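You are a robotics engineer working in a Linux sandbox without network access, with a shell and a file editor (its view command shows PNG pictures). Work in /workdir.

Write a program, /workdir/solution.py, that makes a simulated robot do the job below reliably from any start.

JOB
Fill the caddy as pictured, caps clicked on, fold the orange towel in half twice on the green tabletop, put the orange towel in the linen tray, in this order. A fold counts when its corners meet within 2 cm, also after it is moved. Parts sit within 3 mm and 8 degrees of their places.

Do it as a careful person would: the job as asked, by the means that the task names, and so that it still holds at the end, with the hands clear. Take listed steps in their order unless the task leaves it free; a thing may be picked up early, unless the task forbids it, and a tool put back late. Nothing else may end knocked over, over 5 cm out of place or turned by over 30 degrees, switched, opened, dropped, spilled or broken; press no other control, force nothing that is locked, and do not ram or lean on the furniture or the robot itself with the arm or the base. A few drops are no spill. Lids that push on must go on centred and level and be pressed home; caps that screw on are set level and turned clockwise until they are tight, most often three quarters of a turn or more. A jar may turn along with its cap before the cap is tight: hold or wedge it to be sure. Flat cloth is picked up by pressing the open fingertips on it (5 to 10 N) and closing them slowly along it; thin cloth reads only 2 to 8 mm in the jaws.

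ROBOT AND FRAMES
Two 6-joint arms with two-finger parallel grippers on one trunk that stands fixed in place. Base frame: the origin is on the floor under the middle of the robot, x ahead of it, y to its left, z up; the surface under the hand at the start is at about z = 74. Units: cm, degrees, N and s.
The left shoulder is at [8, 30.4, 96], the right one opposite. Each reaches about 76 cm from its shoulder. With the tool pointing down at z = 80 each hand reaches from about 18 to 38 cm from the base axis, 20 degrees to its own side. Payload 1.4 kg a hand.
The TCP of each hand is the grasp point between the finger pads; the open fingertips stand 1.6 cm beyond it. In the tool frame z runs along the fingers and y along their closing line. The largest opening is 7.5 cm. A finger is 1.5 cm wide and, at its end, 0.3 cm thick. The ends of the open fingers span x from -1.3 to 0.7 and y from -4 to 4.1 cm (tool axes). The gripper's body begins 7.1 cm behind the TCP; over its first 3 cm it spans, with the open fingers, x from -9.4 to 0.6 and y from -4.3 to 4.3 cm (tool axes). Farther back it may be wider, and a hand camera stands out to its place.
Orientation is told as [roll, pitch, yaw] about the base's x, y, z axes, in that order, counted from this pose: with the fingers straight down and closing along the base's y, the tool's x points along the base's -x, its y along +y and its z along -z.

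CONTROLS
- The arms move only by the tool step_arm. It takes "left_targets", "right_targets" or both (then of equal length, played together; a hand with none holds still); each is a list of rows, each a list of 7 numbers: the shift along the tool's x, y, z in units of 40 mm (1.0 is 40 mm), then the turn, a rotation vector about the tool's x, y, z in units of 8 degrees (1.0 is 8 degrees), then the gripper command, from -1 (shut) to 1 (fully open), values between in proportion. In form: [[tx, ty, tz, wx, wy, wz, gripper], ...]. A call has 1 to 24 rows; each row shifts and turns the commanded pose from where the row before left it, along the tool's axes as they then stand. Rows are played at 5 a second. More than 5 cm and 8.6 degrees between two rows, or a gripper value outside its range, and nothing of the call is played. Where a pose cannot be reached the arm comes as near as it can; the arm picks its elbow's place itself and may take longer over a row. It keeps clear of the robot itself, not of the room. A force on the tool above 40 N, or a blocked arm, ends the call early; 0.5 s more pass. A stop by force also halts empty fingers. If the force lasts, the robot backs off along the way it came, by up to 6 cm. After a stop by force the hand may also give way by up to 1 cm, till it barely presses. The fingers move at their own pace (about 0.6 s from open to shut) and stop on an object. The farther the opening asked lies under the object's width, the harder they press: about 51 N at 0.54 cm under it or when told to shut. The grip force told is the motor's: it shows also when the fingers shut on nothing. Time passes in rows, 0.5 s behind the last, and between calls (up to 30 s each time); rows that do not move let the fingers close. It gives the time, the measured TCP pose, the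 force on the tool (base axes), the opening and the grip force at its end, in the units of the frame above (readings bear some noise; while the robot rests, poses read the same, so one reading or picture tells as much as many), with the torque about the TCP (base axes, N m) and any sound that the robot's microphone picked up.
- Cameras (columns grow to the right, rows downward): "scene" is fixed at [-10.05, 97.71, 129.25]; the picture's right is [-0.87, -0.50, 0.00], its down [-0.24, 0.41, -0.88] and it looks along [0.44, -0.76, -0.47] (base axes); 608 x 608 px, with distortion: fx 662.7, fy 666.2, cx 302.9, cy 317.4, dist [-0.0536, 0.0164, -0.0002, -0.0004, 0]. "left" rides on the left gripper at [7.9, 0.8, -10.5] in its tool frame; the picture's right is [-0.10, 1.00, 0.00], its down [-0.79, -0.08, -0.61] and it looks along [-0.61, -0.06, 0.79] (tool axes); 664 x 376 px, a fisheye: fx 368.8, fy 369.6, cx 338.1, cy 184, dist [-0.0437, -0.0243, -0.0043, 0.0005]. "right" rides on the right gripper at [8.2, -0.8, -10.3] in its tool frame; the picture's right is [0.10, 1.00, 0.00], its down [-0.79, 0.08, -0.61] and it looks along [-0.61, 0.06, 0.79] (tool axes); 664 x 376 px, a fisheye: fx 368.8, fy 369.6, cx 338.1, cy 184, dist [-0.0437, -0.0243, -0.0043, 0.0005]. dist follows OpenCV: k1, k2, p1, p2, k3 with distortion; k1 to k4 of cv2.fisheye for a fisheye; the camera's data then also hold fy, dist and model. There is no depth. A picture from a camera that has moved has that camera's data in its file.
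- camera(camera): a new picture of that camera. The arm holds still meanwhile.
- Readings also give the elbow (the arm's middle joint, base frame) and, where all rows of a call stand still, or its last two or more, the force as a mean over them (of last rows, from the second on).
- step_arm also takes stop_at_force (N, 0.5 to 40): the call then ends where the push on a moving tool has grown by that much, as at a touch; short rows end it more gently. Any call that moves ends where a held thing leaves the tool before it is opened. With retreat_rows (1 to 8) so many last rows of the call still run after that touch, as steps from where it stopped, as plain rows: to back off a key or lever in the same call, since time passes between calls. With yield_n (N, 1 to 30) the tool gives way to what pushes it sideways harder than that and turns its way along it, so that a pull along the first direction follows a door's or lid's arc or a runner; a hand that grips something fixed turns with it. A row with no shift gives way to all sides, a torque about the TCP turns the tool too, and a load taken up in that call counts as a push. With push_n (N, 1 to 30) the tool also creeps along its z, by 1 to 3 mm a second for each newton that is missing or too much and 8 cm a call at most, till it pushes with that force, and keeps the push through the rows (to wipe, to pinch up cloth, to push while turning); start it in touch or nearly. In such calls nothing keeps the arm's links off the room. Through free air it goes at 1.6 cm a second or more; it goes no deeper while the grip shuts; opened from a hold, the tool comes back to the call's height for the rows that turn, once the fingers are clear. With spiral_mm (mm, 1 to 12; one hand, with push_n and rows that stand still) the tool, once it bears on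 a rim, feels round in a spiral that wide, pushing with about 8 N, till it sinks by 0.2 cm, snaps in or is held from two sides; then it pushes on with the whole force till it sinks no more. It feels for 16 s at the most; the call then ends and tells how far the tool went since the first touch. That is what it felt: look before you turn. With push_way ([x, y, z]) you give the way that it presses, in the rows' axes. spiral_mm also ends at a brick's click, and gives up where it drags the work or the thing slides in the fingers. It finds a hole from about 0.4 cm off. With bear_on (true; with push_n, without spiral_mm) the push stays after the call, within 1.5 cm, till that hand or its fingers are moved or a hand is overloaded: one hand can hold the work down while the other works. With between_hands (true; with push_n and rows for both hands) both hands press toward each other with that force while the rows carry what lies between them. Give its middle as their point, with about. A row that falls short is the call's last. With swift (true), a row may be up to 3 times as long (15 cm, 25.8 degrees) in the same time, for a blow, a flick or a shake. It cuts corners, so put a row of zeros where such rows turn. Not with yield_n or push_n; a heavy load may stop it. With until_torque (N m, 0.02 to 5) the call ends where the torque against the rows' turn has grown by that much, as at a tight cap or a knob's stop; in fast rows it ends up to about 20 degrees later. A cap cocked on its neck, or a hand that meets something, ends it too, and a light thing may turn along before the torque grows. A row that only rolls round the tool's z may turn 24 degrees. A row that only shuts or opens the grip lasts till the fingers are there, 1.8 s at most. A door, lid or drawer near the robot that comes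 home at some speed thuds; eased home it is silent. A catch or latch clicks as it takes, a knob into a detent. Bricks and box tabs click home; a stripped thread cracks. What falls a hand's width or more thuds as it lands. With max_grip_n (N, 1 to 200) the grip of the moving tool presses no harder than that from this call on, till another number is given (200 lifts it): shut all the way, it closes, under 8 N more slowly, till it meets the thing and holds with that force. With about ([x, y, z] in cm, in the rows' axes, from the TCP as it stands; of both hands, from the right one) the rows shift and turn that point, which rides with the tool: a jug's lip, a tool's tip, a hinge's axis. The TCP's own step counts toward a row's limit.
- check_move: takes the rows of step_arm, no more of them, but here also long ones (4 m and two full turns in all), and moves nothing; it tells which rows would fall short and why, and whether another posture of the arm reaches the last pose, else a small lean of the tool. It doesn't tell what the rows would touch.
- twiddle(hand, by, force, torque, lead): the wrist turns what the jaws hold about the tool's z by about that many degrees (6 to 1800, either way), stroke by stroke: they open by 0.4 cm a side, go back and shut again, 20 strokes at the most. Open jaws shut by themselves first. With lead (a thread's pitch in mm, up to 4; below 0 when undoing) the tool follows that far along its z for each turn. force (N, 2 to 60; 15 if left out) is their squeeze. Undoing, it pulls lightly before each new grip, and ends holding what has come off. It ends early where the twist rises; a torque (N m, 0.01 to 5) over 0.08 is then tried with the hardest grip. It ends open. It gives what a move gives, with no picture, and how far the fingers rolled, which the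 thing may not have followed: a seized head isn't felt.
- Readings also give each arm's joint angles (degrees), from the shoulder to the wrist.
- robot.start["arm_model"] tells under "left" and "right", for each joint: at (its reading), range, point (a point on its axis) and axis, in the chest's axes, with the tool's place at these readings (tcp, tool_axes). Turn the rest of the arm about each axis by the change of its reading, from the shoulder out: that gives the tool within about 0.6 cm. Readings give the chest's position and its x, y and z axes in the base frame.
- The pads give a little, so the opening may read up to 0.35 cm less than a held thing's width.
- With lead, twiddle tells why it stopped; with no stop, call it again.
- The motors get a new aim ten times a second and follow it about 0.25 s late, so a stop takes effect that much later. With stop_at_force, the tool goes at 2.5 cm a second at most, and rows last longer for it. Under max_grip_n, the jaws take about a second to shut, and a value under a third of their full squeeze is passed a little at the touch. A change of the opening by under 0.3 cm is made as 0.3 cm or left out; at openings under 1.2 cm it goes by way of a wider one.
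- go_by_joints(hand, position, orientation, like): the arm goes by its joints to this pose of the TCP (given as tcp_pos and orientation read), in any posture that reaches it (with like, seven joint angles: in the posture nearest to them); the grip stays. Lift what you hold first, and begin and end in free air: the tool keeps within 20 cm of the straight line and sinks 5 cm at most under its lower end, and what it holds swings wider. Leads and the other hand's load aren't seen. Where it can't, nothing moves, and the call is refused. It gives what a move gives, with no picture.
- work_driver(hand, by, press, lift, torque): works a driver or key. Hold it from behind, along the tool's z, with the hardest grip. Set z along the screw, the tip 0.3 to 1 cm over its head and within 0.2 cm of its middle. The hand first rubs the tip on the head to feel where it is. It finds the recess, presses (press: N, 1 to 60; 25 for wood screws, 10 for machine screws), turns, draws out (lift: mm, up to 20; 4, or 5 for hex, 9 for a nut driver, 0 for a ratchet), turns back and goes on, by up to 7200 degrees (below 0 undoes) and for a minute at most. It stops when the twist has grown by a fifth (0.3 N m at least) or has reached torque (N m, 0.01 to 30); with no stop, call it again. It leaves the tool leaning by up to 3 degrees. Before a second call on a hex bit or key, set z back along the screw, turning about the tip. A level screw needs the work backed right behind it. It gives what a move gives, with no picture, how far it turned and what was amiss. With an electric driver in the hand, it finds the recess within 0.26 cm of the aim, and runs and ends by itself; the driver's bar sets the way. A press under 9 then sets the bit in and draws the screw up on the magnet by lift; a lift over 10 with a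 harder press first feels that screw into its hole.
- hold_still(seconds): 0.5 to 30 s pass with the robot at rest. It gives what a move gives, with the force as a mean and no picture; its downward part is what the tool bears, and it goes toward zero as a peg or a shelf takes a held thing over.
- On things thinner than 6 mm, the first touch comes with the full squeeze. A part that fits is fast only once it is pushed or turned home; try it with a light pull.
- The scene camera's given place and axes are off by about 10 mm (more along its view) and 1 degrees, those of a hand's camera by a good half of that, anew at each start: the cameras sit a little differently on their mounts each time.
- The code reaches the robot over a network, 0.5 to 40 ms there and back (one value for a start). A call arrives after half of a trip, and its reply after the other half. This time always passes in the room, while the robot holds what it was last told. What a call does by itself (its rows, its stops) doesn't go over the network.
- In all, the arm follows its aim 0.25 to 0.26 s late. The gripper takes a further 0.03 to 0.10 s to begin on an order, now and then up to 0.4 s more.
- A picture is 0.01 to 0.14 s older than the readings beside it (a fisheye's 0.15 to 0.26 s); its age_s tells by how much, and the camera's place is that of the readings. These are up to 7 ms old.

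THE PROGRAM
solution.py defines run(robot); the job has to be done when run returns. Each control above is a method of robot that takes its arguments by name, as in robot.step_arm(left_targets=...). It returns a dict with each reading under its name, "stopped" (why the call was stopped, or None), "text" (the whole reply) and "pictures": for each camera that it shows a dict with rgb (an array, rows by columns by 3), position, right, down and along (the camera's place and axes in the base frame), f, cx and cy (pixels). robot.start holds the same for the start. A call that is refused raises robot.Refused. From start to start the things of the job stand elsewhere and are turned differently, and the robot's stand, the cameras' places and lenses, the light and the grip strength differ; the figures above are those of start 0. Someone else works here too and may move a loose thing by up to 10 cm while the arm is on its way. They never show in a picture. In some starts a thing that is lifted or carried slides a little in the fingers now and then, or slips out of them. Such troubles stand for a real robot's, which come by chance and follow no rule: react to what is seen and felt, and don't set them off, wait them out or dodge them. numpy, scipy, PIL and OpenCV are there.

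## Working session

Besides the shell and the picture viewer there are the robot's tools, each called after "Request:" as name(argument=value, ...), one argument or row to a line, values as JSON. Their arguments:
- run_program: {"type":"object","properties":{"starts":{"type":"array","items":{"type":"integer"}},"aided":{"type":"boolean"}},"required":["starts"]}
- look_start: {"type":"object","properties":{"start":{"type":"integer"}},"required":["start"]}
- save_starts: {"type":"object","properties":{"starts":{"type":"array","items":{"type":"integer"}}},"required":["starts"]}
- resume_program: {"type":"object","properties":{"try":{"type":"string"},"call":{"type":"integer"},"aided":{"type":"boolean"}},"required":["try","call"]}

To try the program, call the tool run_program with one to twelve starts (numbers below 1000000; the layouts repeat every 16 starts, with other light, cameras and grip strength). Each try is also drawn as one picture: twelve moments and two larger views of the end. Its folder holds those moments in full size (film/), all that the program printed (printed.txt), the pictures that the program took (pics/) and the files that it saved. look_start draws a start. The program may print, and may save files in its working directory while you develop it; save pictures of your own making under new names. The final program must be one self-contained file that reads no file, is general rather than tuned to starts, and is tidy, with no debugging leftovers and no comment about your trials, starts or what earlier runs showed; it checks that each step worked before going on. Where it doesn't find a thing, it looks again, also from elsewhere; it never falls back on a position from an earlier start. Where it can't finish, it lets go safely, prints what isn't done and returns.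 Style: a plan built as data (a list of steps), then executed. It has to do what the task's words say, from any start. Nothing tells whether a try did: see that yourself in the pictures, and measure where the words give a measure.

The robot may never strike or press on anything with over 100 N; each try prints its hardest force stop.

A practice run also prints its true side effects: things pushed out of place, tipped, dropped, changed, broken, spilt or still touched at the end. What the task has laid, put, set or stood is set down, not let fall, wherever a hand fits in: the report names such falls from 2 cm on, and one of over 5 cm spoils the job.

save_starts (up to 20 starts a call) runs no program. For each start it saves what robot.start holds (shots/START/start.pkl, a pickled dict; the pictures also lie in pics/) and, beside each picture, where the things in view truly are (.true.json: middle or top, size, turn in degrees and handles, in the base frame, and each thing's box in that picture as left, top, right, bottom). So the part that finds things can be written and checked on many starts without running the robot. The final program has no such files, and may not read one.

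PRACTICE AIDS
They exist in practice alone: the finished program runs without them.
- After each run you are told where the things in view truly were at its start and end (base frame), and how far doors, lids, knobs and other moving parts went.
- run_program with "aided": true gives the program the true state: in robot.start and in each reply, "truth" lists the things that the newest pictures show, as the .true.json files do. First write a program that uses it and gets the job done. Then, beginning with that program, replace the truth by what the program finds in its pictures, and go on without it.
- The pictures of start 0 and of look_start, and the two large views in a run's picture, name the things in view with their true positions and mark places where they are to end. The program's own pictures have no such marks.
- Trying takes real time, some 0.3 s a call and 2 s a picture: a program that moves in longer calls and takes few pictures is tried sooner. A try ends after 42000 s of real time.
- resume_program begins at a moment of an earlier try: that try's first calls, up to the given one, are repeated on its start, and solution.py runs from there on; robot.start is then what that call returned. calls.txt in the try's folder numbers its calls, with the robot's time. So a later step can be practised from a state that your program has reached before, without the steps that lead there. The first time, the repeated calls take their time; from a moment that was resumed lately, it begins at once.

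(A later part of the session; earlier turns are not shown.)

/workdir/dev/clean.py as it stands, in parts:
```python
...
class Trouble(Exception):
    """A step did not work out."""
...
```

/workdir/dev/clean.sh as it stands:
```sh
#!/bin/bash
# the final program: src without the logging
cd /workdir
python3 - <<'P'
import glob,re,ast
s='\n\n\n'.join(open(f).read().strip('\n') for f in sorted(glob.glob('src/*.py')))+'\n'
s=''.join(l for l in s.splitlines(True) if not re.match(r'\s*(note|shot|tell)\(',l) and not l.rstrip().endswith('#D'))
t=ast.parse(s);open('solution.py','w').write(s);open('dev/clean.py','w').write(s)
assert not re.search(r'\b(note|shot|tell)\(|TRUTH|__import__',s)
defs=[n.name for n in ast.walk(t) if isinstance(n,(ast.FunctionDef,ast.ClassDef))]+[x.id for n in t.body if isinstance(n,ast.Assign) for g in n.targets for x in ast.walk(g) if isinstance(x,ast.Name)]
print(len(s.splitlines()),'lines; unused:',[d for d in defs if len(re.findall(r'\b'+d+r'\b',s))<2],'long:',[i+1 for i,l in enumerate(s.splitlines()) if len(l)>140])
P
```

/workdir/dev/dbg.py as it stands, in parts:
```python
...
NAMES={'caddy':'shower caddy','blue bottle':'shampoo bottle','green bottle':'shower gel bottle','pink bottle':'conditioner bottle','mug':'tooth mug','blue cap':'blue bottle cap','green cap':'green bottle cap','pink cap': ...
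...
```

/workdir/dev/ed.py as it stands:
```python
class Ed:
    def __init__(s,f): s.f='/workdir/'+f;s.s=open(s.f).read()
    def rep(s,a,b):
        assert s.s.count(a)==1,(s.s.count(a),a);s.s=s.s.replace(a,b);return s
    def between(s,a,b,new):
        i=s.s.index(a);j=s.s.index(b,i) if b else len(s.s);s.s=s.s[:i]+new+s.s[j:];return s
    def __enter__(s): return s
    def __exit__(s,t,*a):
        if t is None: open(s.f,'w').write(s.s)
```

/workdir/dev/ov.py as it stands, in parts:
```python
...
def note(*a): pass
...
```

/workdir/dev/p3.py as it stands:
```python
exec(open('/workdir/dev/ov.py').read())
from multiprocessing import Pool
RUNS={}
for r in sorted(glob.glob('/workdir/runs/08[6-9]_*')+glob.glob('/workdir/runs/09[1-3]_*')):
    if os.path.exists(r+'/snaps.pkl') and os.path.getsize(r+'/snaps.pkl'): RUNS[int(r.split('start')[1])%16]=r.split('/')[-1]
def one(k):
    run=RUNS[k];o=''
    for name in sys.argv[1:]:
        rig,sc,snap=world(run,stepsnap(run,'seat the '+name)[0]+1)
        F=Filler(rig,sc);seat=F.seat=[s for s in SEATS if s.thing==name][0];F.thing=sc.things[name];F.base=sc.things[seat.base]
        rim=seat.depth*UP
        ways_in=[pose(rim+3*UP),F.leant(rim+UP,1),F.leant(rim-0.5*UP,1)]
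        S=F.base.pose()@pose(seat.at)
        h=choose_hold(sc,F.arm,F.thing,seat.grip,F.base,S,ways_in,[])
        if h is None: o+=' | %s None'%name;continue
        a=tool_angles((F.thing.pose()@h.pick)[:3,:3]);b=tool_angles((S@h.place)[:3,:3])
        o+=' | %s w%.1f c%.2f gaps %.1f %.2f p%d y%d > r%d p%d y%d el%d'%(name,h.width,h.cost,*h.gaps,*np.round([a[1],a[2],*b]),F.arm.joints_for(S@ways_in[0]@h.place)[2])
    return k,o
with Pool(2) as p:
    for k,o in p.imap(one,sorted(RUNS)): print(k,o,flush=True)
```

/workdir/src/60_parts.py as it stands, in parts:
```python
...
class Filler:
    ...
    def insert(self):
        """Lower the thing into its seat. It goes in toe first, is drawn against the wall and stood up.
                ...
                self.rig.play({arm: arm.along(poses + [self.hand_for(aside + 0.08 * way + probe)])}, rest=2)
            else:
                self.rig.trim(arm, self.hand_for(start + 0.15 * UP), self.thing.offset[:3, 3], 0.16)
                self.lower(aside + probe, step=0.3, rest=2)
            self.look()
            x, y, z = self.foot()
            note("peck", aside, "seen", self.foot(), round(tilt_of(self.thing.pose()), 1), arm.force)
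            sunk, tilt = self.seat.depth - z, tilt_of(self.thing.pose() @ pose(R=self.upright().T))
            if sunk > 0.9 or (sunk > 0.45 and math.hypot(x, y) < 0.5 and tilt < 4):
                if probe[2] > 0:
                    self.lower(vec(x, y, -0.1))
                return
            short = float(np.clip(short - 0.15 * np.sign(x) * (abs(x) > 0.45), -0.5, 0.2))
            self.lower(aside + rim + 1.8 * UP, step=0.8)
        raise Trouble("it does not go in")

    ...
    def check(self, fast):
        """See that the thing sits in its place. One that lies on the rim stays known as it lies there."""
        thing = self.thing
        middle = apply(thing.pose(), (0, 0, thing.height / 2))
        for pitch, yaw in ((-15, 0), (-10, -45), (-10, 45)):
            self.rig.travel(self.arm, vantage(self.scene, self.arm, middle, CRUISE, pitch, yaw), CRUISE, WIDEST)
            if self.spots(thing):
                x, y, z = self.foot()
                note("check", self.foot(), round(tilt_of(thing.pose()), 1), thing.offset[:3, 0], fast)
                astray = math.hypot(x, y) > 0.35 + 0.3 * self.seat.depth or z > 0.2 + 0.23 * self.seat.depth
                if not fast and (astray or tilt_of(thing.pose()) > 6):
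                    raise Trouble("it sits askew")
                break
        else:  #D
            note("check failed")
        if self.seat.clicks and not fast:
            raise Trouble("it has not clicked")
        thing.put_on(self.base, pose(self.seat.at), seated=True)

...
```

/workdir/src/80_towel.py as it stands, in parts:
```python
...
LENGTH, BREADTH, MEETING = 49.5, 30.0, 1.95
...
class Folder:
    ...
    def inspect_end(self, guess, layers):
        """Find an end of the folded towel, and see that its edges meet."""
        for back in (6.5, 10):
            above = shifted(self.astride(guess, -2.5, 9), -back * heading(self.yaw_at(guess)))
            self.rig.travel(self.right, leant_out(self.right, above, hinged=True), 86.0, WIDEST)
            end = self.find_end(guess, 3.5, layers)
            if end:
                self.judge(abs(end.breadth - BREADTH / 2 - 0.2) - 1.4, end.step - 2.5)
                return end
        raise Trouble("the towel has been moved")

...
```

View /workdir/v/m.png

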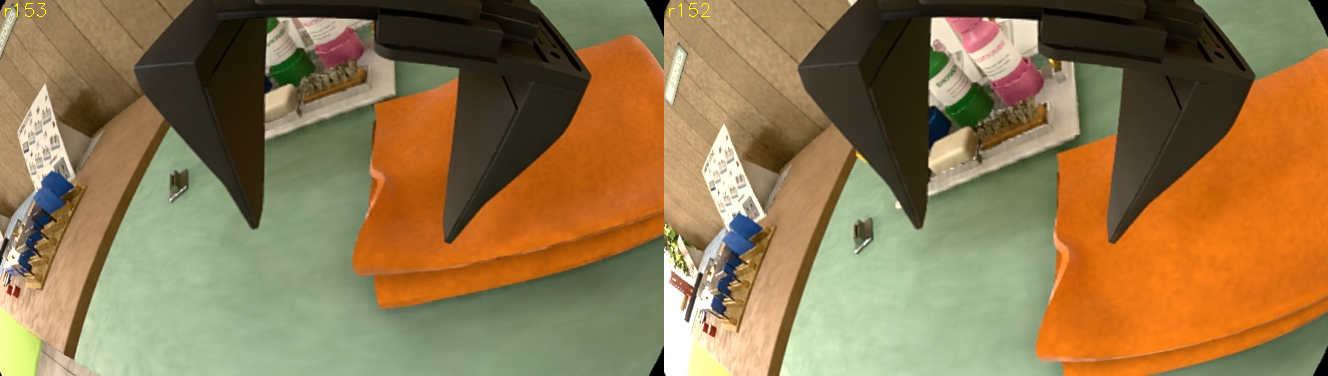

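```bash
cd /workdir && cat > /tmp/e.py <<'E'
import sys;sys.path.insert(0,'dev')
from ed import Ed
with Ed('src/80_towel.py') as e:
    e.rep("abs(end.breadth - BREADTH / 2 - 0.2) - 1.4, end.step - 2.5","abs(end.breadth - BREADTH / 2 - 0.2) - 0.7 * layers, end.step - 2.5")
with Ed('src/60_parts.py') as e:
    e.rep("if sunk > 0.9 or (sunk > 0.45 and math.hypot(x, y) < 0.5 and tilt < 4):","if abs(y) < 0.4 and (sunk > 0.9 or (sunk > 0.42 and abs(x) < 0.48 and tilt < 4)):")
    e.rep("""        else:  #D
            note("check failed")
""","""        else:
            if not fast:
                raise Trouble("it does not show in its place")
""")
E
python3 /tmp/e.py; grep -B1 -A1 "held thing" runs/0[789]*/log.txt | grep -v pinch | cut -c1-200 | head -60; grep -il "held thing" runs/0[789]*/printed.txt
```

```text
runs/070_start37/log.txt-  [57 c168] took 4.95 [2.37 0.41 1.37] [ -0.01 -29.97 117.86] [ -0.   -30.    -1.41] [-0.15 -0.03 -0.3 ]
runs/070_start37/log.txt:  [57 c168] REPLY t 280.5 {'stopped in row 5 (left hand)': 'the held thing left the tool; the commanded pose is now the measured one'}
runs/070_start37/log.txt:  [57 c168] ## soap: stopped in row 5 (left hand): the held thing left the tool; the commanded pose is now the measured one
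runs/070_start37/log.txt-  [61 c182] took 3.47 [2.77 0.73 1.44] [ -8.03 -30.26  28.02] [ -8.   -30.    88.53] [-0.03 -0.04 -0.14]
--
runs/072_start45/log.txt-  [56 c170] took 4.96 [3.61 0.41 0.88] [ -0.33 -30.34 -15.62] [ -0.   -30.     0.25] [ 0.05  0.07 -0.14]
runs/072_start45/log.txt:  [56 c170] REPLY t 281.7 {'stopped in row 5 (left hand)': 'the held thing left the tool; the commanded pose is now the measured one'}
runs/072_start45/log.txt:  [56 c170] ## soap: stopped in row 5 (left hand): the held thing left the tool; the commanded pose is now the measured one
runs/072_start45/log.txt-  [59 c181] ## soap: it does not show where it was
--
runs/073_start50/log.txt-  [63 c187] bring ['caddy']
runs/073_start50/log.txt:  [64 c189] REPLY t 326.8 {'stopped in row 7 (left hand)': 'the held thing left the tool; the commanded pose is now the measured one'}
runs/073_start50/log.txt:  [64 c189] ## brush: stopped in row 7 (left hand): the held thing left the tool; the commanded pose is now the measured one
runs/073_start50/log.txt-  [68 c204] took 2.32 [1.64 0.63 1.72] [  0.15 -29.83 -56.13] [  0.   -30.    90.02] [-0.06 -0.05 -0.05]
--
runs/081_start64/log.txt-  [106 c295] took 2.94 [1.16 1.61 0.44] [  0.08   0.25 -10.7 ] [ 0.    0.   -0.77] [-0.24  0.02 -0.15]
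runs/081_start64/log.txt:  [106 c295] REPLY t 531.4 {'stopped in row 3 (left hand)': 'the held thing left the tool; the commanded pose is now the measured one'}
runs/081_start64/log.txt:  [106 c295] ## coin holder: stopped in row 3 (left hand): the held thing left the tool; the commanded pose is now the measured one
runs/081_start64/log.txt-  [110 c309] took 2.93 [3.62 0.49 0.99] [  0.05  15.27 -11.16] [ 0.   15.   -0.77] [-0.03  0.04 -0.15]
--
runs/086_start67/log.txt-  [13 c37] took 3.63 [4.01 1.38 0.09] [-0.17 -9.86 -9.79] [  0.   -10.     0.04] [-0.12 -0.08  0.  ]
runs/086_start67/log.txt:  [13 c37] REPLY t 74.7 {'stopped in row 5 (left hand)': 'the held thing left the tool; the commanded pose is now the measured one'}
runs/086_start67/log.txt:  [13 c37] ## green bottle: stopped in row 5 (left hand): the held thing left the tool; the commanded pose is now the measured one
runs/086_start67/log.txt-  [17 c50] took 3.63 [4.01 1.38 0.17] [  0.08 -10.27  11.28] [  0.   -10.     0.06] [ 0.05 -0.01 -0.12]
--
runs/087_start68/log.txt-  [61 c175] took 6.3 [2.15 0.23 1.42] [  0.18 -25.41  28.71] [ -0.   -25.     0.17] [-0.08  0.03 -0.08]
runs/087_start68/log.txt:  [64 c183] REPLY t 288.2 {'stopped in row 7 (left hand)': 'the held thing left the tool; the commanded pose is now the measured one'}
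runs/087_start68/log.txt-  [64 c183] ASTRAY [] [array([  2.46,   9.59, -21.87,  26.48,   5.8 ,  -0.06])]
runs/087_start68/log.txt:  [64 c183] ## brush: stopped in row 7 (left hand): the held thing left the tool; the commanded pose is now the measured one
runs/087_start68/log.txt-  [68 c198] took 2.3 [5.42 1.31 1.8 ] [ -8.58 -30.03 -62.09] [ -8.   -30.    90.25] [-0.21  0.23 -0.36]
--
runs/088_start72/log.txt-  [335 c1542] STEP put the coin holder back
runs/088_start72/log.txt:  [338 c1549] REPLY t 2741.9 {'stopped in row 3 (left hand)': 'the held thing left the tool; the commanded pose is now the measured one'}
runs/088_start72/log.txt:  [338 c1549] ## coin holder: stopped in row 3 (left hand): the held thing left the tool; the commanded pose is now the measured one
runs/088_start72/log.txt-  [339 c1559] ## coin holder: it has been moved
--
runs/089_start76/log.txt-  [157 c562] took 2.94 [3.8  7.3  0.27] [ -0.4  -10.51 -18.13] [  0.   -10.    -0.33] [-0.05  0.03 -0.07]
runs/089_start76/log.txt:  [158 c567] REPLY t 954.8 {'heard': 'thud', 'stopped in row 10 (left hand)': 'the held thing left the tool; the commanded pose is now the measured one'}
runs/089_start76/log.txt-  [158 c567] ASTRAY [] [array([ 27.02,  19.66, -11.3 ,  -6.52,   4.88,  26.1 ])]
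runs/089_start76/log.txt:  [158 c567] ## coin holder: stopped in row 10 (left hand): the held thing left the tool; the commanded pose is now the measured one
runs/089_start76/log.txt-  [159 c573] ## coin holder: the hand has no room to take it
--
runs/091_start88/log.txt-  [100 c286] took 2.93 [7.03 1.58 0.32] [ -0.1   -4.98 -22.96] [ 0.   -5.    0.86] [-0.05 -0.05  0.07]
runs/091_start88/log.txt:  [101 c289] REPLY t 443.2 {'stopped in row 15 (left hand)': 'the held thing left the tool; the commanded pose is now the measured one'}
runs/091_start88/log.txt:  [101 c289] ## coin holder: stopped in row 15 (left hand): the held thing left the tool; the commanded pose is now the measured one
runs/091_start88/log.txt-  [105 c301] took 2.93 [4.29 1.58 0.39] [  0.04  -5.21 -23.1 ] [ 0.   -5.    0.86] [-0.02 -0.22  0.03]
--
runs/092_start80/log.txt-  [56 c167] took 4.92 [2.22 0.41 0.9 ] [  0.03 -30.     0.33] [  0.   -30.    -1.13] [-0.1  -0.01 -0.04]
runs/092_start80/log.txt:  [57 c170] REPLY t 242.5 {'heard': 'thud', 'stopped in row 6 (left hand)': 'the held thing left the tool; the commanded pose is now the measured one'}
runs/092_start80/log.txt-  [57 c170] ASTRAY [] [array([ 21.27,  12.73,  10.71, -27.18,   9.38,  18.38])]
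runs/092_start80/log.txt:  [57 c170] ## soap: stopped in row 6 (left hand): the held thing left the tool; the commanded pose is now the measured one
runs/092_start80/log.txt-  [61 c181] took 4.96 [1.71 0.41 1.76] [ -0.18 -30.77  -5.76] [  0.   -30.    -1.14] [-0.07  0.01 -0.18]
--
runs/092_start82/log.txt-  [5 c16] took 3.64 [4.01 3.18 0.02] [  0.13 -10.25   4.45] [  0. -10.   0.] [-0.05 -0.05 -0.06]
runs/092_start82/log.txt:  [5 c16] REPLY t 32.4 {'stopped in row 5 (left hand)': 'the held thing left the tool; the commanded pose is now the measured one'}
runs/092_start82/log.txt:  [5 c16] ## blue bottle: stopped in row 5 (left hand): the held thing left the tool; the commanded pose is now the measured one
runs/092_start82/log.txt-  [9 c30] took 3.64 [4.01 3.18 0.15] [  0.48 -10.05  -9.66] [  0.   -10.    -0.12] [-0.   -0.08 -0.25]
--
runs/092_start82/log.txt-  [25 c76] took 3.64 [1.4  1.38 0.23] [-0.01 -9.65  0.74] [  0.   -10.     0.04] [-0.14 -0.04 -0.09]
runs/092_start82/log.txt:  [25 c76] REPLY t 121.2 {'stopped in row 5 (left hand)': 'the held thing left the tool; the commanded pose is now the measured one'}
runs/070_start37/printed.txt
runs/072_start45/printed.txt
runs/073_start50/printed.txt
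runs/081_start64/printed.txt
runs/086_start67/printed.txt
runs/087_start68/printed.txt
runs/088_start72/printed.txt
runs/089_start76/printed.txt
runs/090_start69/printed.txt
runs/090_start71/printed.txt
runs/091_start88/printed.txt
runs/092_start80/printed.txt
runs/092_start82/printed.txt
runs/093_start95/printed.txt
```

```bash
cd /workdir
dev/clean.sh
```

```text
2703 lines; unused: [] long: []
```

Request:
run_program(
  starts=[105,111,99,101],
)

```text
start 105: the program ran to its end; ended at 1207 s after 707 calls; force stops 0; side effects: none; picture: runs/094_start105/film.png
truly, at the start (base frame, cm): shampoo bottle middle [40.2, 43.4, 79.1], turned 6.0 degrees; shower gel bottle middle [48.3, 29.9, 79.1], turned -89.0 degrees; conditioner bottle middle [35.6, 6.2, 79.1], turned -2.0 degrees; tooth mug middle [32.8, 23.6, 77.5], turned -169.0 degrees; guest soap middle [33.2, 34.1, 75.1], turned 139.0 degrees; small nail brush middle [60.2, 13.9, 75.2], turned -20.0 degrees; shower coin middle [41.5, 9.9, 75.8], turned -120.0 degrees; blue bottle cap middle [33.8, 46.8, 75.0], turned -160.0 degrees; green bottle cap middle [60.0, 48.8, 75.0], turned 14.0 degrees; pink bottle cap middle [41.3, 49.5, 75.0], turned -52.0 degrees; orange towel middle [52.8, -15.2, 76.1], its own corners [[53.4, -9.5, 74.2], [59.2, -24.7, 74.3], [51.0, -27.8, 75.4], [49.1, -2.6, 74.3]], 25% lying open; green tabletop top [62.0, -6.0, 74.0], turned 90.0 degrees; kit basket top [53.7, -43.5, 74.4], turned -77.0 degrees; token holder middle [41.6, 9.8, 74.7], turned -120.0 degrees; shower caddy middle [60.0, 31.5, 75.7], turned -90.0 degrees
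truly, at the end (base frame, cm): shampoo bottle middle [63.0, 38.8, 79.9], turned -2.0 degrees; shower gel bottle middle [63.1, 32.5, 79.9], turned -90.0 degrees; conditioner bottle middle [63.3, 26.3, 79.9], turned 16.0 degrees; tooth mug middle [56.8, 39.2, 78.3], turned -160.0 degrees; guest soap middle [56.7, 33.2, 75.9], turned 91.0 degrees; small nail brush middle [56.8, 26.5, 76.1], turned 91.0 degrees; shower coin middle [63.2, 21.8, 76.1], turned -89.0 degrees; blue bottle cap middle [63.0, 38.8, 84.9], turned 174.0 degrees; green bottle cap middle [63.1, 32.5, 84.9], turned 2.0 degrees; pink bottle cap middle [63.3, 26.3, 84.9], turned -71.0 degrees; orange towel middle [54.1, -42.9, 75.6], its own corners [[41.1, -38.4, 75.5], [40.7, -37.8, 76.2], [42.1, -37.3, 76.5], [41.3, -38.4, 74.9]], 27% lying open; green tabletop top [62.0, -6.0, 74.0], turned 90.0 degrees; kit basket top [54.0, -43.3, 74.4], turned -78.0 degrees; linen tray middle [54.0, -43.3, 76.2], turned -78.0 degrees; shower caddy middle [59.9, 31.5, 75.7], turned -89.0 degrees; token holder middle [41.6, 10.2, 74.7], turned -120.0 degrees
All done.

start 111: the program ran to its end; ended at 2112 s after 1168 calls; force stops 0; side effects: none; picture: runs/094_start111/film.png
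truly, at the start (base frame, cm): shampoo bottle middle [39.3, 37.6, 79.1], turned -32.0 degrees; shower gel bottle middle [27.0, 47.1, 79.1], turned 113.0 degrees; conditioner bottle middle [40.3, 49.6, 79.1], turned -78.0 degrees; tooth mug middle [30.5, 37.0, 77.5], turned -167.0 degrees; guest soap middle [26.8, 3.6, 75.1], turned -59.0 degrees; small nail brush middle [25.6, 23.9, 75.2], turned -86.0 degrees; shower coin middle [37.3, 20.4, 75.8], turned -89.0 degrees; blue bottle cap middle [28.8, 12.5, 75.0], turned 46.0 degrees; green bottle cap middle [51.6, 3.2, 75.0], turned 12.0 degrees; pink bottle cap middle [36.2, 13.8, 75.0], turned 152.0 degrees; orange towel middle [44.2, -14.5, 76.1], its own corners [[42.1, -9.2, 74.2], [54.1, -20.2, 74.3], [48.1, -26.5, 75.5], [35.1, -5.1, 74.3]], 25% lying open; green tabletop top [52.0, -6.0, 74.0], turned 90.0 degrees; kit basket top [50.1, -52.0, 74.4], turned -100.0 degrees; token holder middle [37.5, 20.4, 74.7], turned -89.0 degrees; shower caddy middle [50.0, 31.5, 75.7], turned -90.0 degrees; leaflet middle [69.1, 22.9, 87.3], turned -87.0 degrees
truly, at the end (base frame, cm): shampoo bottle middle [53.2, 38.7, 79.9], turned -33.0 degrees; shower gel bottle middle [53.2, 32.6, 79.9], turned 103.0 degrees; conditioner bottle middle [53.3, 26.4, 79.9], turned -97.0 degrees; tooth mug middle [46.9, 39.3, 78.3], turned -178.0 degrees; guest soap middle [46.8, 33.2, 75.9], turned 90.0 degrees; small nail brush middle [46.8, 26.5, 76.1], turned 90.0 degrees; shower coin middle [53.4, 21.8, 76.1], turned -90.0 degrees; blue bottle cap middle [53.2, 38.7, 84.9], turned 98.0 degrees; green bottle cap middle [53.2, 32.6, 84.9], turned 33.0 degrees; pink bottle cap middle [53.3, 26.4, 84.9], turned 173.0 degrees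; orange towel middle [50.5, -51.6, 75.6], its own corners [[40.5, -42.1, 75.5], [40.2, -42.0, 76.6], [41.7, -41.5, 76.5], [40.8, -42.2, 74.9]], 27% lying open; green tabletop top [52.0, -6.0, 74.0], turned 90.0 degrees; kit basket top [49.6, -51.8, 74.4], turned -102.0 degrees; shower caddy middle [49.9, 31.5, 75.7], turned -90.0 degrees; linen tray middle [49.6, -51.8, 76.2], turned -102.0 degrees; token holder middle [37.0, 20.6, 74.7], turned -90.0 degrees
fold the towel again: the towel's edges do not meet
fold the towel once: the towel's edges do not meet
All done.

start 99: the program ran to its end; ended at 879 s after 511 calls; force stops 0; side effects: none; picture: runs/094_start99/film.png
truly, at the start (base frame, cm): shampoo bottle middle [37.8, 28.3, 79.1], turned 106.0 degrees; shower gel bottle middle [30.6, 25.3, 79.1], turned -142.0 degrees; conditioner bottle middle [23.1, 5.9, 79.1], turned -79.0 degrees; tooth mug middle [50.5, 47.9, 77.5], turned 121.0 degrees; guest soap middle [30.7, 37.0, 75.1], turned -88.0 degrees; small nail brush middle [21.5, 41.3, 75.2], turned -54.0 degrees; shower coin middle [31.2, 18.1, 75.8], turned -92.0 degrees; blue bottle cap middle [21.6, 31.5, 75.0], turned -120.0 degrees; green bottle cap middle [22.4, 26.7, 75.0], turned 0.0 degrees; pink bottle cap middle [32.9, 11.2, 75.0], turned -81.0 degrees; orange towel middle [49.4, -18.9, 76.1], its own corners [[45.7, -14.4, 74.2], [60.3, -21.5, 74.3], [56.7, -29.7, 74.9], [37.4, -12.3, 74.3]], 25% lying open; green tabletop top [52.0, -11.0, 74.0], turned 90.0 degrees; kit basket top [37.1, -47.9, 74.4], turned -92.0 degrees; token holder middle [31.4, 18.1, 74.7], turned -92.0 degrees; shower caddy middle [50.0, 26.5, 75.7], turned -90.0 degrees
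truly, at the end (base frame, cm): shampoo bottle middle [53.3, 33.8, 79.9], turned 105.0 degrees; shower gel bottle middle [53.2, 27.5, 79.9], turned -133.0 degrees; conditioner bottle middle [53.3, 21.3, 79.9], turned -47.0 degrees; tooth mug middle [46.9, 34.3, 78.3], turned 110.0 degrees; guest soap middle [46.8, 28.1, 75.9], turned -90.0 degrees; small nail brush middle [46.8, 21.4, 76.1], turned -90.0 degrees; shower coin middle [53.4, 16.8, 76.1], turned -89.0 degrees; blue bottle cap middle [53.3, 33.8, 84.9], turned 104.0 degrees; green bottle cap middle [53.2, 27.5, 84.9], turned 89.0 degrees; pink bottle cap middle [53.3, 21.3, 84.9], turned -71.0 degrees; orange towel middle [36.7, -47.2, 75.6], its own corners [[25.0, -39.9, 75.5], [24.5, -40.0, 76.7], [26.3, -39.1, 76.6], [25.5, -39.7, 75.0]], 26% lying open; green tabletop top [52.0, -11.0, 74.0], turned 90.0 degrees; kit basket top [36.7, -47.7, 74.4], turned -92.0 degrees; linen tray middle [36.7, -47.7, 76.2], turned -92.0 degrees; token holder middle [31.0, 18.4, 74.7], turned -92.0 degrees; shower caddy middle [50.0, 26.5, 75.7], turned -90.0 degrees
brush: the arm did not follow
All done.

start 101: the program ran to its end; ended at 872 s after 512 calls; force stops 0; side effects: none; picture: runs/094_start101/film.png
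truly, at the start (base frame, cm): shampoo bottle middle [40.8, 48.7, 79.1], turned -102.0 degrees; shower gel bottle middle [39.7, 38.6, 79.1], turned -61.0 degrees; conditioner bottle middle [42.8, 18.5, 79.1], turned 176.0 degrees; tooth mug middle [32.6, 51.9, 77.5], turned 15.0 degrees; guest soap middle [33.6, 62.7, 75.1], turned -150.0 degrees; small nail brush middle [26.9, 22.4, 75.2], turned -50.0 degrees; shower coin middle [42.4, 28.9, 75.8], turned -113.0 degrees; blue bottle cap middle [49.3, 56.6, 75.0], turned 50.0 degrees; green bottle cap middle [35.4, 31.1, 75.0], turned 165.0 degrees; pink bottle cap middle [29.6, 39.9, 75.0], turned 172.0 degrees; orange towel middle [50.1, -6.4, 76.1], its own corners [[49.3, -0.8, 74.2], [58.5, -14.3, 74.3], [51.1, -19.2, 75.3], [43.6, 4.9, 74.3]], 26% lying open; green tabletop top [57.0, 4.0, 74.0], turned 90.0 degrees; kit basket top [39.9, -37.8, 74.4], turned -92.0 degrees; token holder middle [42.6, 28.8, 74.7], turned -113.0 degrees; linen tray middle [39.9, -37.8, 76.2], turned -92.0 degrees
truly, at the end (base frame, cm): shampoo bottle middle [58.3, 48.7, 79.9], turned -105.0 degrees; shower gel bottle middle [58.2, 42.5, 79.9], turned -59.0 degrees; conditioner bottle middle [58.3, 36.3, 79.9], turned -163.0 degrees; tooth mug middle [52.0, 49.3, 78.3], turned 5.0 degrees; guest soap middle [51.8, 43.2, 75.9], turned 91.0 degrees; small nail brush middle [51.9, 36.4, 76.1], turned 90.0 degrees; shower coin middle [58.4, 31.9, 76.1], turned -90.0 degrees; blue bottle cap middle [58.3, 48.7, 84.9], turned 69.0 degrees; green bottle cap middle [58.2, 42.5, 84.9], turned 175.0 degrees; pink bottle cap middle [58.3, 36.3, 84.9], turned 133.0 degrees; orange towel middle [40.1, -37.7, 75.6], its own corners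 [[28.5, -31.6, 75.3], [27.2, -31.1, 76.5], [28.6, -30.7, 76.4], [28.5, -31.5, 74.7]], 27% lying open; green tabletop top [57.0, 4.0, 74.0], turned 90.0 degrees; kit basket top [40.0, -37.9, 74.4], turned -92.0 degrees; linen tray middle [40.0, -37.9, 76.2], turned -92.0 degrees; token holder middle [42.0, 29.2, 74.7], turned -112.0 degrees; shower caddy middle [55.0, 41.5, 75.7], turned -90.0 degrees
All done.
```

```bash
cd /workdir; cat dev/f3.py; python3 dev/f3.py 091 092 093; ls runs/094_start99 runs/094_start99/pics | head -20
```

```text
"""corner offsets (along/lateral/up from the bottom corner) per stage; order: 2nd, 3rd, top"""
import glob,re,sys,numpy as np
from scipy.spatial.distance import pdist
exec(open('dev/f1.py').read().split('for f in')[0])
ORD={'start50':(0,3,2,1),'start64':(3,0,1,2),'start70':(3,0,1,2),'start65':(0,3,2,1),'start67':(3,0,1,2)}
for f in sorted(sum((glob.glob('runs/%s*/log.txt'%a) for a in sys.argv[1:]),[])):
    L=open(f).read().splitlines();order=ORD.get(f.split('/')[1][4:]);al=np.array([0,1.,0]);print(f)
    for l in L:
        m=re.search(r'rectangle \[.*?\] \[(.*?)\]',l)
        if m: al=np.array(m.group(1).split(),float);al*=np.sign(al[1])
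        m=re.search(r'\] tray \[.*?\] (-?[\d.]+)',l)
        if m: ta=np.radians(float(m.group(1)))
        p=parse(l)
        if not p: continue
        C,HL,HR=p
        if re.search(r'\] there ',l):
            (t0,b0),(t1,b1)=[sorted(np.argsort(np.linalg.norm(C-H[:3],axis=1))[:2],key=lambda k:-C[k,2]) for H in (HL,HR)];order=(b0,t0,t1,b1)
        if pdist(C[:,:2]).max()<6 and order:
            a=-np.array([np.cos(ta),np.sin(ta),0]) if 'tray' in l else al;o=np.cross(a,[0,0,1]);D=C[list(order[1:])]-C[order[0]]
            g=lambda v:' '.join('%4.1f'%x for x in v)
            print('  %-14s along %s  lat %s  up %s  xy %.1f 3d %.1f'%(re.search(r'\] (?:s\d+ )?([a-z ]*)',l).group(1),g(D@a),g(D@o),g(D[:,2]),pdist(C[:,:2]).max(),pdist(C).max()))
runs/091_start108/log.txt
  across         along  0.9  1.1 -0.5  lat -0.1 -0.3 -0.4  up  0.6  1.7  1.7  xy 1.6 3d 2.0
  patted         along  0.9  1.1 -0.5  lat -0.1 -0.2 -0.4  up  0.6  1.7  1.7  xy 1.6 3d 2.0
  spine          along  0.8  1.0 -0.6  lat -0.2 -0.3 -0.3  up  0.6  1.8  1.7  xy 1.6 3d 2.1
  in tray        along -1.6 -1.0 -2.4  lat  0.5  0.3  0.3  up  0.3  1.6  1.6  xy 2.4 3d 2.9
runs/091_start85/log.txt
  across         along  1.4  1.2  0.6  lat -0.2 -0.2 -0.2  up  0.6  1.2  2.1  xy 1.4 3d 2.2
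  patted         along  1.4  1.3  0.9  lat -0.2 -0.2 -0.0  up  0.4  1.0  1.9  xy 1.4 3d 2.1
  spine          along  1.4  1.4  0.7  lat -0.2 -0.1 -0.0  up  0.4  1.0  2.0  xy 1.4 3d 2.1
  in tray        along  0.7  0.9  0.2  lat -0.2  0.1  0.0  up  0.5  1.1  2.0  xy 0.9 3d 2.0
runs/091_start87/log.txt
  across         along  1.2  1.0 -0.2  lat -0.4 -1.1 -1.1  up  0.8  1.2  3.2  xy 1.6 3d 3.4
  patted         along  1.2  1.0 -0.1  lat -0.5 -1.2 -1.2  up  0.8  1.2  2.6  xy 1.6 3d 2.9
  spine          along  1.2  1.0 -0.2  lat -0.5 -1.2 -1.1  up  0.8  1.2  2.6  xy 1.6 3d 2.8
  in tray        along  1.0  1.1 -0.1  lat -0.6 -1.4 -1.3  up  0.9  1.3  2.7  xy 1.8 3d 3.0
runs/091_start88/log.txt
  across         along  0.7  1.4  0.1  lat  0.1 -0.7 -1.3  up  1.0  1.3  2.7  xy 1.5 3d 3.0
  patted         along  0.8  1.3 -1.0  lat  0.2 -0.6 -1.9  up  1.0  1.3  4.5  xy 2.8 3d 5.0
  spine          along  0.8  1.2  0.1  lat  0.2 -0.6 -0.9  up  1.0  1.2  1.8  xy 1.4 3d 2.0
  in tray        along  0.2  0.9 -0.4  lat -0.3 -1.0 -1.0  up  0.9  1.3  2.2  xy 1.3 3d 2.5
runs/092_start80/log.txt
  one hand       along  3.1  2.8 -0.3  lat  4.3  4.0 -0.2  up  0.7 -33.5 -35.2  xy 5.6 3d 36.3
runs/092_start81/log.txt
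  across         along  1.2  1.2  0.3  lat -0.3 -0.2 -0.1  up  0.6  1.2  1.8  xy 1.3 3d 1.8
  patted         along  1.2  1.3  0.3  lat -0.2 -0.1  0.1  up  0.7  1.2  2.1  xy 1.3 3d 2.1
  spine          along  1.2  1.3  0.1  lat -0.3 -0.1  0.2  up  0.6  1.2  2.1  xy 1.3 3d 2.1
  in tray        along  0.5  0.8 -0.5  lat -0.5 -0.6 -0.0  up  0.6  1.2  2.2  xy 1.5 3d 2.3
  taken out      along -0.1 -0.2 -1.4  lat -0.3 -0.1  1.7  up  0.9  1.6  3.4  xy 2.4 3d 4.1
  one hand       along -0.6 -0.9  1.1  lat  1.2  2.9  5.0  up  3.0  3.6  3.9  xy 5.1 3d 6.4
  trailed        along -1.1  1.5  0.9  lat  2.2  2.5  3.7  up  0.1  0.1  0.0  xy 3.8 3d 3.8
  one hand       along -1.5 -0.3 -2.4  lat  2.2  2.4  2.8  up -2.2 -8.1 -8.9  xy 3.7 3d 9.6
  across         along  1.2  0.7  0.5  lat -0.6  0.8  1.1  up  0.7  1.3  2.2  xy 1.8 3d 2.5
  patted         along  1.2  0.8  0.6  lat -0.6  0.9  1.0  up  0.6  1.2  1.9  xy 1.7 3d 2.2
  across         along  0.8  1.2 -0.1  lat -0.4 -0.0 -0.4  up  0.9  1.5  3.4  xy 1.4 3d 3.4
  patted         along  0.7  1.1 -0.0  lat -0.3 -0.0 -0.2  up  0.8  1.3  2.7  xy 1.1 3d 2.7
  spine          along  0.8  1.1 -0.2  lat -0.3 -0.0 -0.3  up  0.8  1.4  2.8  xy 1.3 3d 2.8
  in tray        along  0.2  0.4 -1.0  lat -0.5 -0.2 -0.2  up  0.9  1.5  2.9  xy 1.4 3d 3.1
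runs/092_start82/log.txt
  across         along  0.8  0.4 -0.5  lat -0.2  0.1  0.3  up  0.8  1.3  1.8  xy 1.4 3d 1.9
  patted         along  0.8  0.3 -0.4  lat -0.3  0.2  0.6  up  0.8  1.1  1.5  xy 1.5 3d 1.7
  spine          along  0.9  0.4 -0.3  lat -0.3  0.1  0.6  up  0.8  1.1  1.6  xy 1.5 3d 1.7
  in tray        along  0.6  0.7 -0.4  lat -0.7 -0.4  0.2  up  0.8  1.3  1.6  xy 1.3 3d 1.7
  across         along  0.7  0.5 -0.5  lat  0.1 -1.4 -0.6  up  0.9  2.3  1.9  xy 1.5 3d 2.7
  patted         along  0.6  0.4 -0.6  lat  0.1 -1.4 -0.5  up  0.7  2.0  1.8  xy 1.5 3d 2.5
  spine          along  0.6  0.3 -0.7  lat  0.1 -1.4 -0.5  up  0.7  2.0  1.8  xy 1.5 3d 2.5
  in tray        along -1.2 -0.9 -2.5  lat  0.3 -1.3  0.1  up  0.8  2.0  1.6  xy 2.5 3d 3.0
runs/092_start83/log.txt
  across         along  0.8  0.6 -0.8  lat  0.0 -0.5 -0.3  up  0.9  1.4  3.0  xy 1.6 3d 3.1
  patted         along  0.8  0.6 -0.5  lat  0.0 -0.5 -0.2  up  0.8  1.3  2.2  xy 1.3 3d 2.3
  spine          along  0.8  0.6 -0.5  lat  0.0 -0.5 -0.2  up  0.9  1.3  2.2  xy 1.3 3d 2.3
  in tray        along  0.2  0.3 -0.6  lat -0.1 -0.5 -0.2  up  0.9  1.4  2.3  xy 0.9 3d 2.4
  across         along  1.5  1.2  0.4  lat -0.3 -0.3 -0.1  up  0.3  0.9  1.7  xy 1.5 3d 1.8
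  patted         along  1.6  1.3  0.5  lat -0.3 -0.3 -0.1  up  0.3  0.9  1.8  xy 1.6 3d 1.9
  spine          along  1.6  1.2  0.4  lat -0.3 -0.2 -0.1  up  0.3  0.9  1.8  xy 1.6 3d 1.9
  in tray        along  0.7  0.4 -0.6  lat -0.2  0.1  0.3  up  0.5  1.0  1.8  xy 1.4 3d 1.9
runs/092_start86/log.txt
  across         along  0.8  1.2 -0.2  lat -0.2 -0.4 -0.3  up  0.6  1.2  1.8  xy 1.4 3d 1.8
  patted         along  0.9  1.2 -0.2  lat -0.2 -0.4 -0.3  up  0.6  1.1  1.7  xy 1.4 3d 1.7
  spine          along  0.9  1.0 -0.4  lat -0.2 -0.3 -0.2  up  0.6  1.2  1.8  xy 1.4 3d 1.9
  in tray        along  0.3  0.6 -0.9  lat -0.1 -0.0  0.3  up  0.6  1.2  1.6  xy 1.5 3d 1.8
  taken out      along  0.2 -1.2 -2.0  lat -1.7 -0.7  1.0  up  0.0  2.9  3.6  xy 3.5 3d 5.0
  one hand       along  0.1  4.7  2.7  lat  0.5 -2.4  0.4  up -0.6 -27.9 -36.3  xy 5.4 3d 36.4
  across         along  1.7  1.5  0.6  lat -0.4 -0.4 -0.6  up  0.5  1.5  2.0  xy 1.7 3d 2.2
  patted         along  1.6  1.4  0.5  lat -0.4 -0.4 -0.6  up  0.5  1.5  2.0  xy 1.6 3d 2.1
  spine          along  1.7  1.5  0.5  lat -0.4 -0.5 -0.6  up  0.5  1.5  2.0  xy 1.7 3d 2.2
  in tray        along  0.8  0.5 -0.5  lat -0.3 -0.2 -0.3  up  0.6  1.6  2.0  xy 1.3 3d 2.1
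runs/092_start90/log.txt
  across         along  0.7  1.2 -0.3  lat -0.3 -0.3 -0.1  up  0.6  1.3  2.0  xy 1.5 3d 2.0
  patted         along  0.8  1.2 -0.3  lat -0.3 -0.2  0.1  up  0.5  1.0  1.8  xy 1.5 3d 1.8
  spine          along  0.8  1.1 -0.4  lat -0.3 -0.1  0.1  up  0.5  1.0  1.8  xy 1.5 3d 1.8
  in tray        along -0.4 -0.2 -1.9  lat -0.1  0.2  0.3  up  0.6  1.2  1.9  xy 1.9 3d 2.7
  taken out      along -2.6 -2.4 -4.0  lat  3.1  3.3  4.4  up  1.3  1.9  2.4  xy 5.9 3d 6.4
  one hand       along -2.8 -3.7  0.3  lat  4.3  0.8 -0.4  up -7.3 27.0 47.7  xy 5.6 3d 55.3
  one hand       along -2.8 -2.7  0.2  lat  1.5 -0.8 -0.3  up -7.7 26.9 46.8  xy 3.5 3d 54.6
  across         along  0.1  0.6 -1.2  lat  0.1  0.4  1.3  up  0.6  1.9  1.8  xy 2.0 3d 2.5
  patted         along  0.1  0.7 -1.1  lat -0.0  0.4  1.4  up  0.6  1.8  1.6  xy 2.1 3d 2.4
  one hand       along  0.0  1.0 -0.3  lat  1.0  2.6  4.0  up  0.5  2.0  2.1  xy 4.0 3d 4.5
  one hand       along  2.9  1.9 -1.8  lat  0.0  1.5  0.3  up -23.2 -50.3 -40.5  xy 4.7 3d 50.4
  across         along  1.1  1.1  0.0  lat -0.3 -0.0  0.0  up  0.8  1.4  2.4  xy 1.1 3d 2.4
  patted         along  1.1  1.2  0.1  lat -0.4 -0.0  0.3  up  0.7  1.4  2.2  xy 1.2 3d 2.2
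  spine          along  1.1  1.2  0.0  lat -0.4 -0.1  0.2  up  0.7  1.4  2.2  xy 1.3 3d 2.2
  in tray        along  0.4  0.6 -1.1  lat -0.7 -0.5  0.2  up  0.8  1.5  2.3  xy 1.8 3d 2.6
runs/093_start84/log.txt
  across         along  1.1  1.1 -0.1  lat -0.4 -0.6 -0.6  up  0.5  1.1  1.7  xy 1.3 3d 1.8
  patted         along  1.0  1.1 -0.1  lat -0.4 -0.6 -0.4  up  0.5  1.1  1.7  xy 1.3 3d 1.7
  spine          along  1.1  1.1 -0.2  lat -0.4 -0.6 -0.4  up  0.5  1.1  1.7  xy 1.3 3d 1.8
  in tray        along  0.2  0.1 -1.3  lat -0.2 -0.2  0.2  up  0.5  1.1  1.7  xy 1.6 3d 2.1
runs/093_start89/log.txt
  across         along  1.2  1.2  0.5  lat -0.2 -0.4 -1.0  up  0.4  1.2  2.0  xy 1.3 3d 2.3
  patted         along  1.2  1.2  0.4  lat -0.2 -0.4 -0.9  up  0.5  1.2  1.9  xy 1.3 3d 2.1
  spine          along  1.2  1.2  0.2  lat -0.2 -0.4 -0.7  up  0.5  1.3  1.9  xy 1.3 3d 2.0
  in tray        along  0.9  1.3 -0.4  lat -0.3 -0.3 -0.4  up  0.5  1.3  1.7  xy 1.7 3d 1.9
runs/093_start91/log.txt
  across         along  1.1  1.1 -0.3  lat -0.0 -0.7 -0.9  up  0.6  1.8  1.8  xy 1.7 3d 2.2
  patted         along  1.1  1.2 -0.4  lat -0.0 -0.5 -0.8  up  0.6  1.5  1.7  xy 1.7 3d 2.0
  regrip         along  1.1  1.1 -0.4  lat  0.0 -0.5 -0.7  up  0.6  1.6  1.7  xy 1.7 3d 2.0
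  spine          along  1.1  1.1 -0.5  lat  0.0 -0.5 -0.7  up  0.6  1.5  1.7  xy 1.7 3d 2.1
  in tray        along  0.2  0.4 -0.9  lat  0.1  0.0 -0.0  up  0.6  1.5  1.8  xy 1.3 3d 2.0
runs/093_start93/log.txt
  across         along  1.0  0.4  0.2  lat -0.5 -0.4  0.5  up  1.3  1.7  3.1  xy 1.3 3d 3.1
  patted         along  1.1  0.5  0.4  lat -0.4 -0.4  0.0  up  1.0  1.5  2.3  xy 1.2 3d 2.3
  across         along  1.0  1.1  0.0  lat -0.1  0.7  0.2  up  0.8  1.4  2.8  xy 1.3 3d 2.8
  patted         along  1.0  1.1  0.1  lat -0.1  0.6  0.3  up  0.7  1.3  2.1  xy 1.3 3d 2.1
  spine          along  1.0  1.0 -0.1  lat -0.2  0.5  0.3  up  0.8  1.4  2.2  xy 1.2 3d 2.2
  in tray        along  0.9  1.2 -0.3  lat -0.5 -0.1 -0.1  up  0.9  1.5  2.4  xy 1.5 3d 2.4
runs/093_start94/log.txt
  across         along  1.0  0.7 -0.3  lat -0.2  0.1 -0.1  up  0.7  1.8  2.1  xy 1.3 3d 2.1
  patted         along  1.0  0.7 -0.3  lat -0.2  0.2  0.1  up  0.6  1.6  2.0  xy 1.3 3d 2.0
  spine          along  1.0  0.7 -0.4  lat -0.1  0.3  0.1  up  0.6  1.7  2.0  xy 1.4 3d 2.0
  in tray        along  0.3  0.3 -0.9  lat -0.2  0.2  0.3  up  0.6  1.6  1.9  xy 1.3 3d 2.1
runs/093_start95/log.txt
  across         along  1.3  0.9  0.5  lat -0.3  0.0 -0.4  up  0.4  1.0  1.8  xy 1.3 3d 1.9
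  patted         along  1.4  0.9  0.6  lat -0.3  0.0 -0.2  up  0.4  1.0  1.7  xy 1.4 3d 1.8
  spine          along  1.4  0.9  0.3  lat -0.2  0.0 -0.2  up  0.4  1.0  1.8  xy 1.4 3d 1.8
  in tray        along  0.7  0.5 -0.6  lat -0.1  0.1 -0.0  up  0.5  1.0  1.9  xy 1.3 3d 2.0
runs/094_start99:
calls.txt
film
film.png
pics
printed.txt
solution.py

runs/094_start99/pics:
000_left.json
000_left.png
000_right.json
000_right.png
000_scene.json
000_scene.png
007_left.json
007_left.png
010_left.json
010_left.png
013_left.json
```

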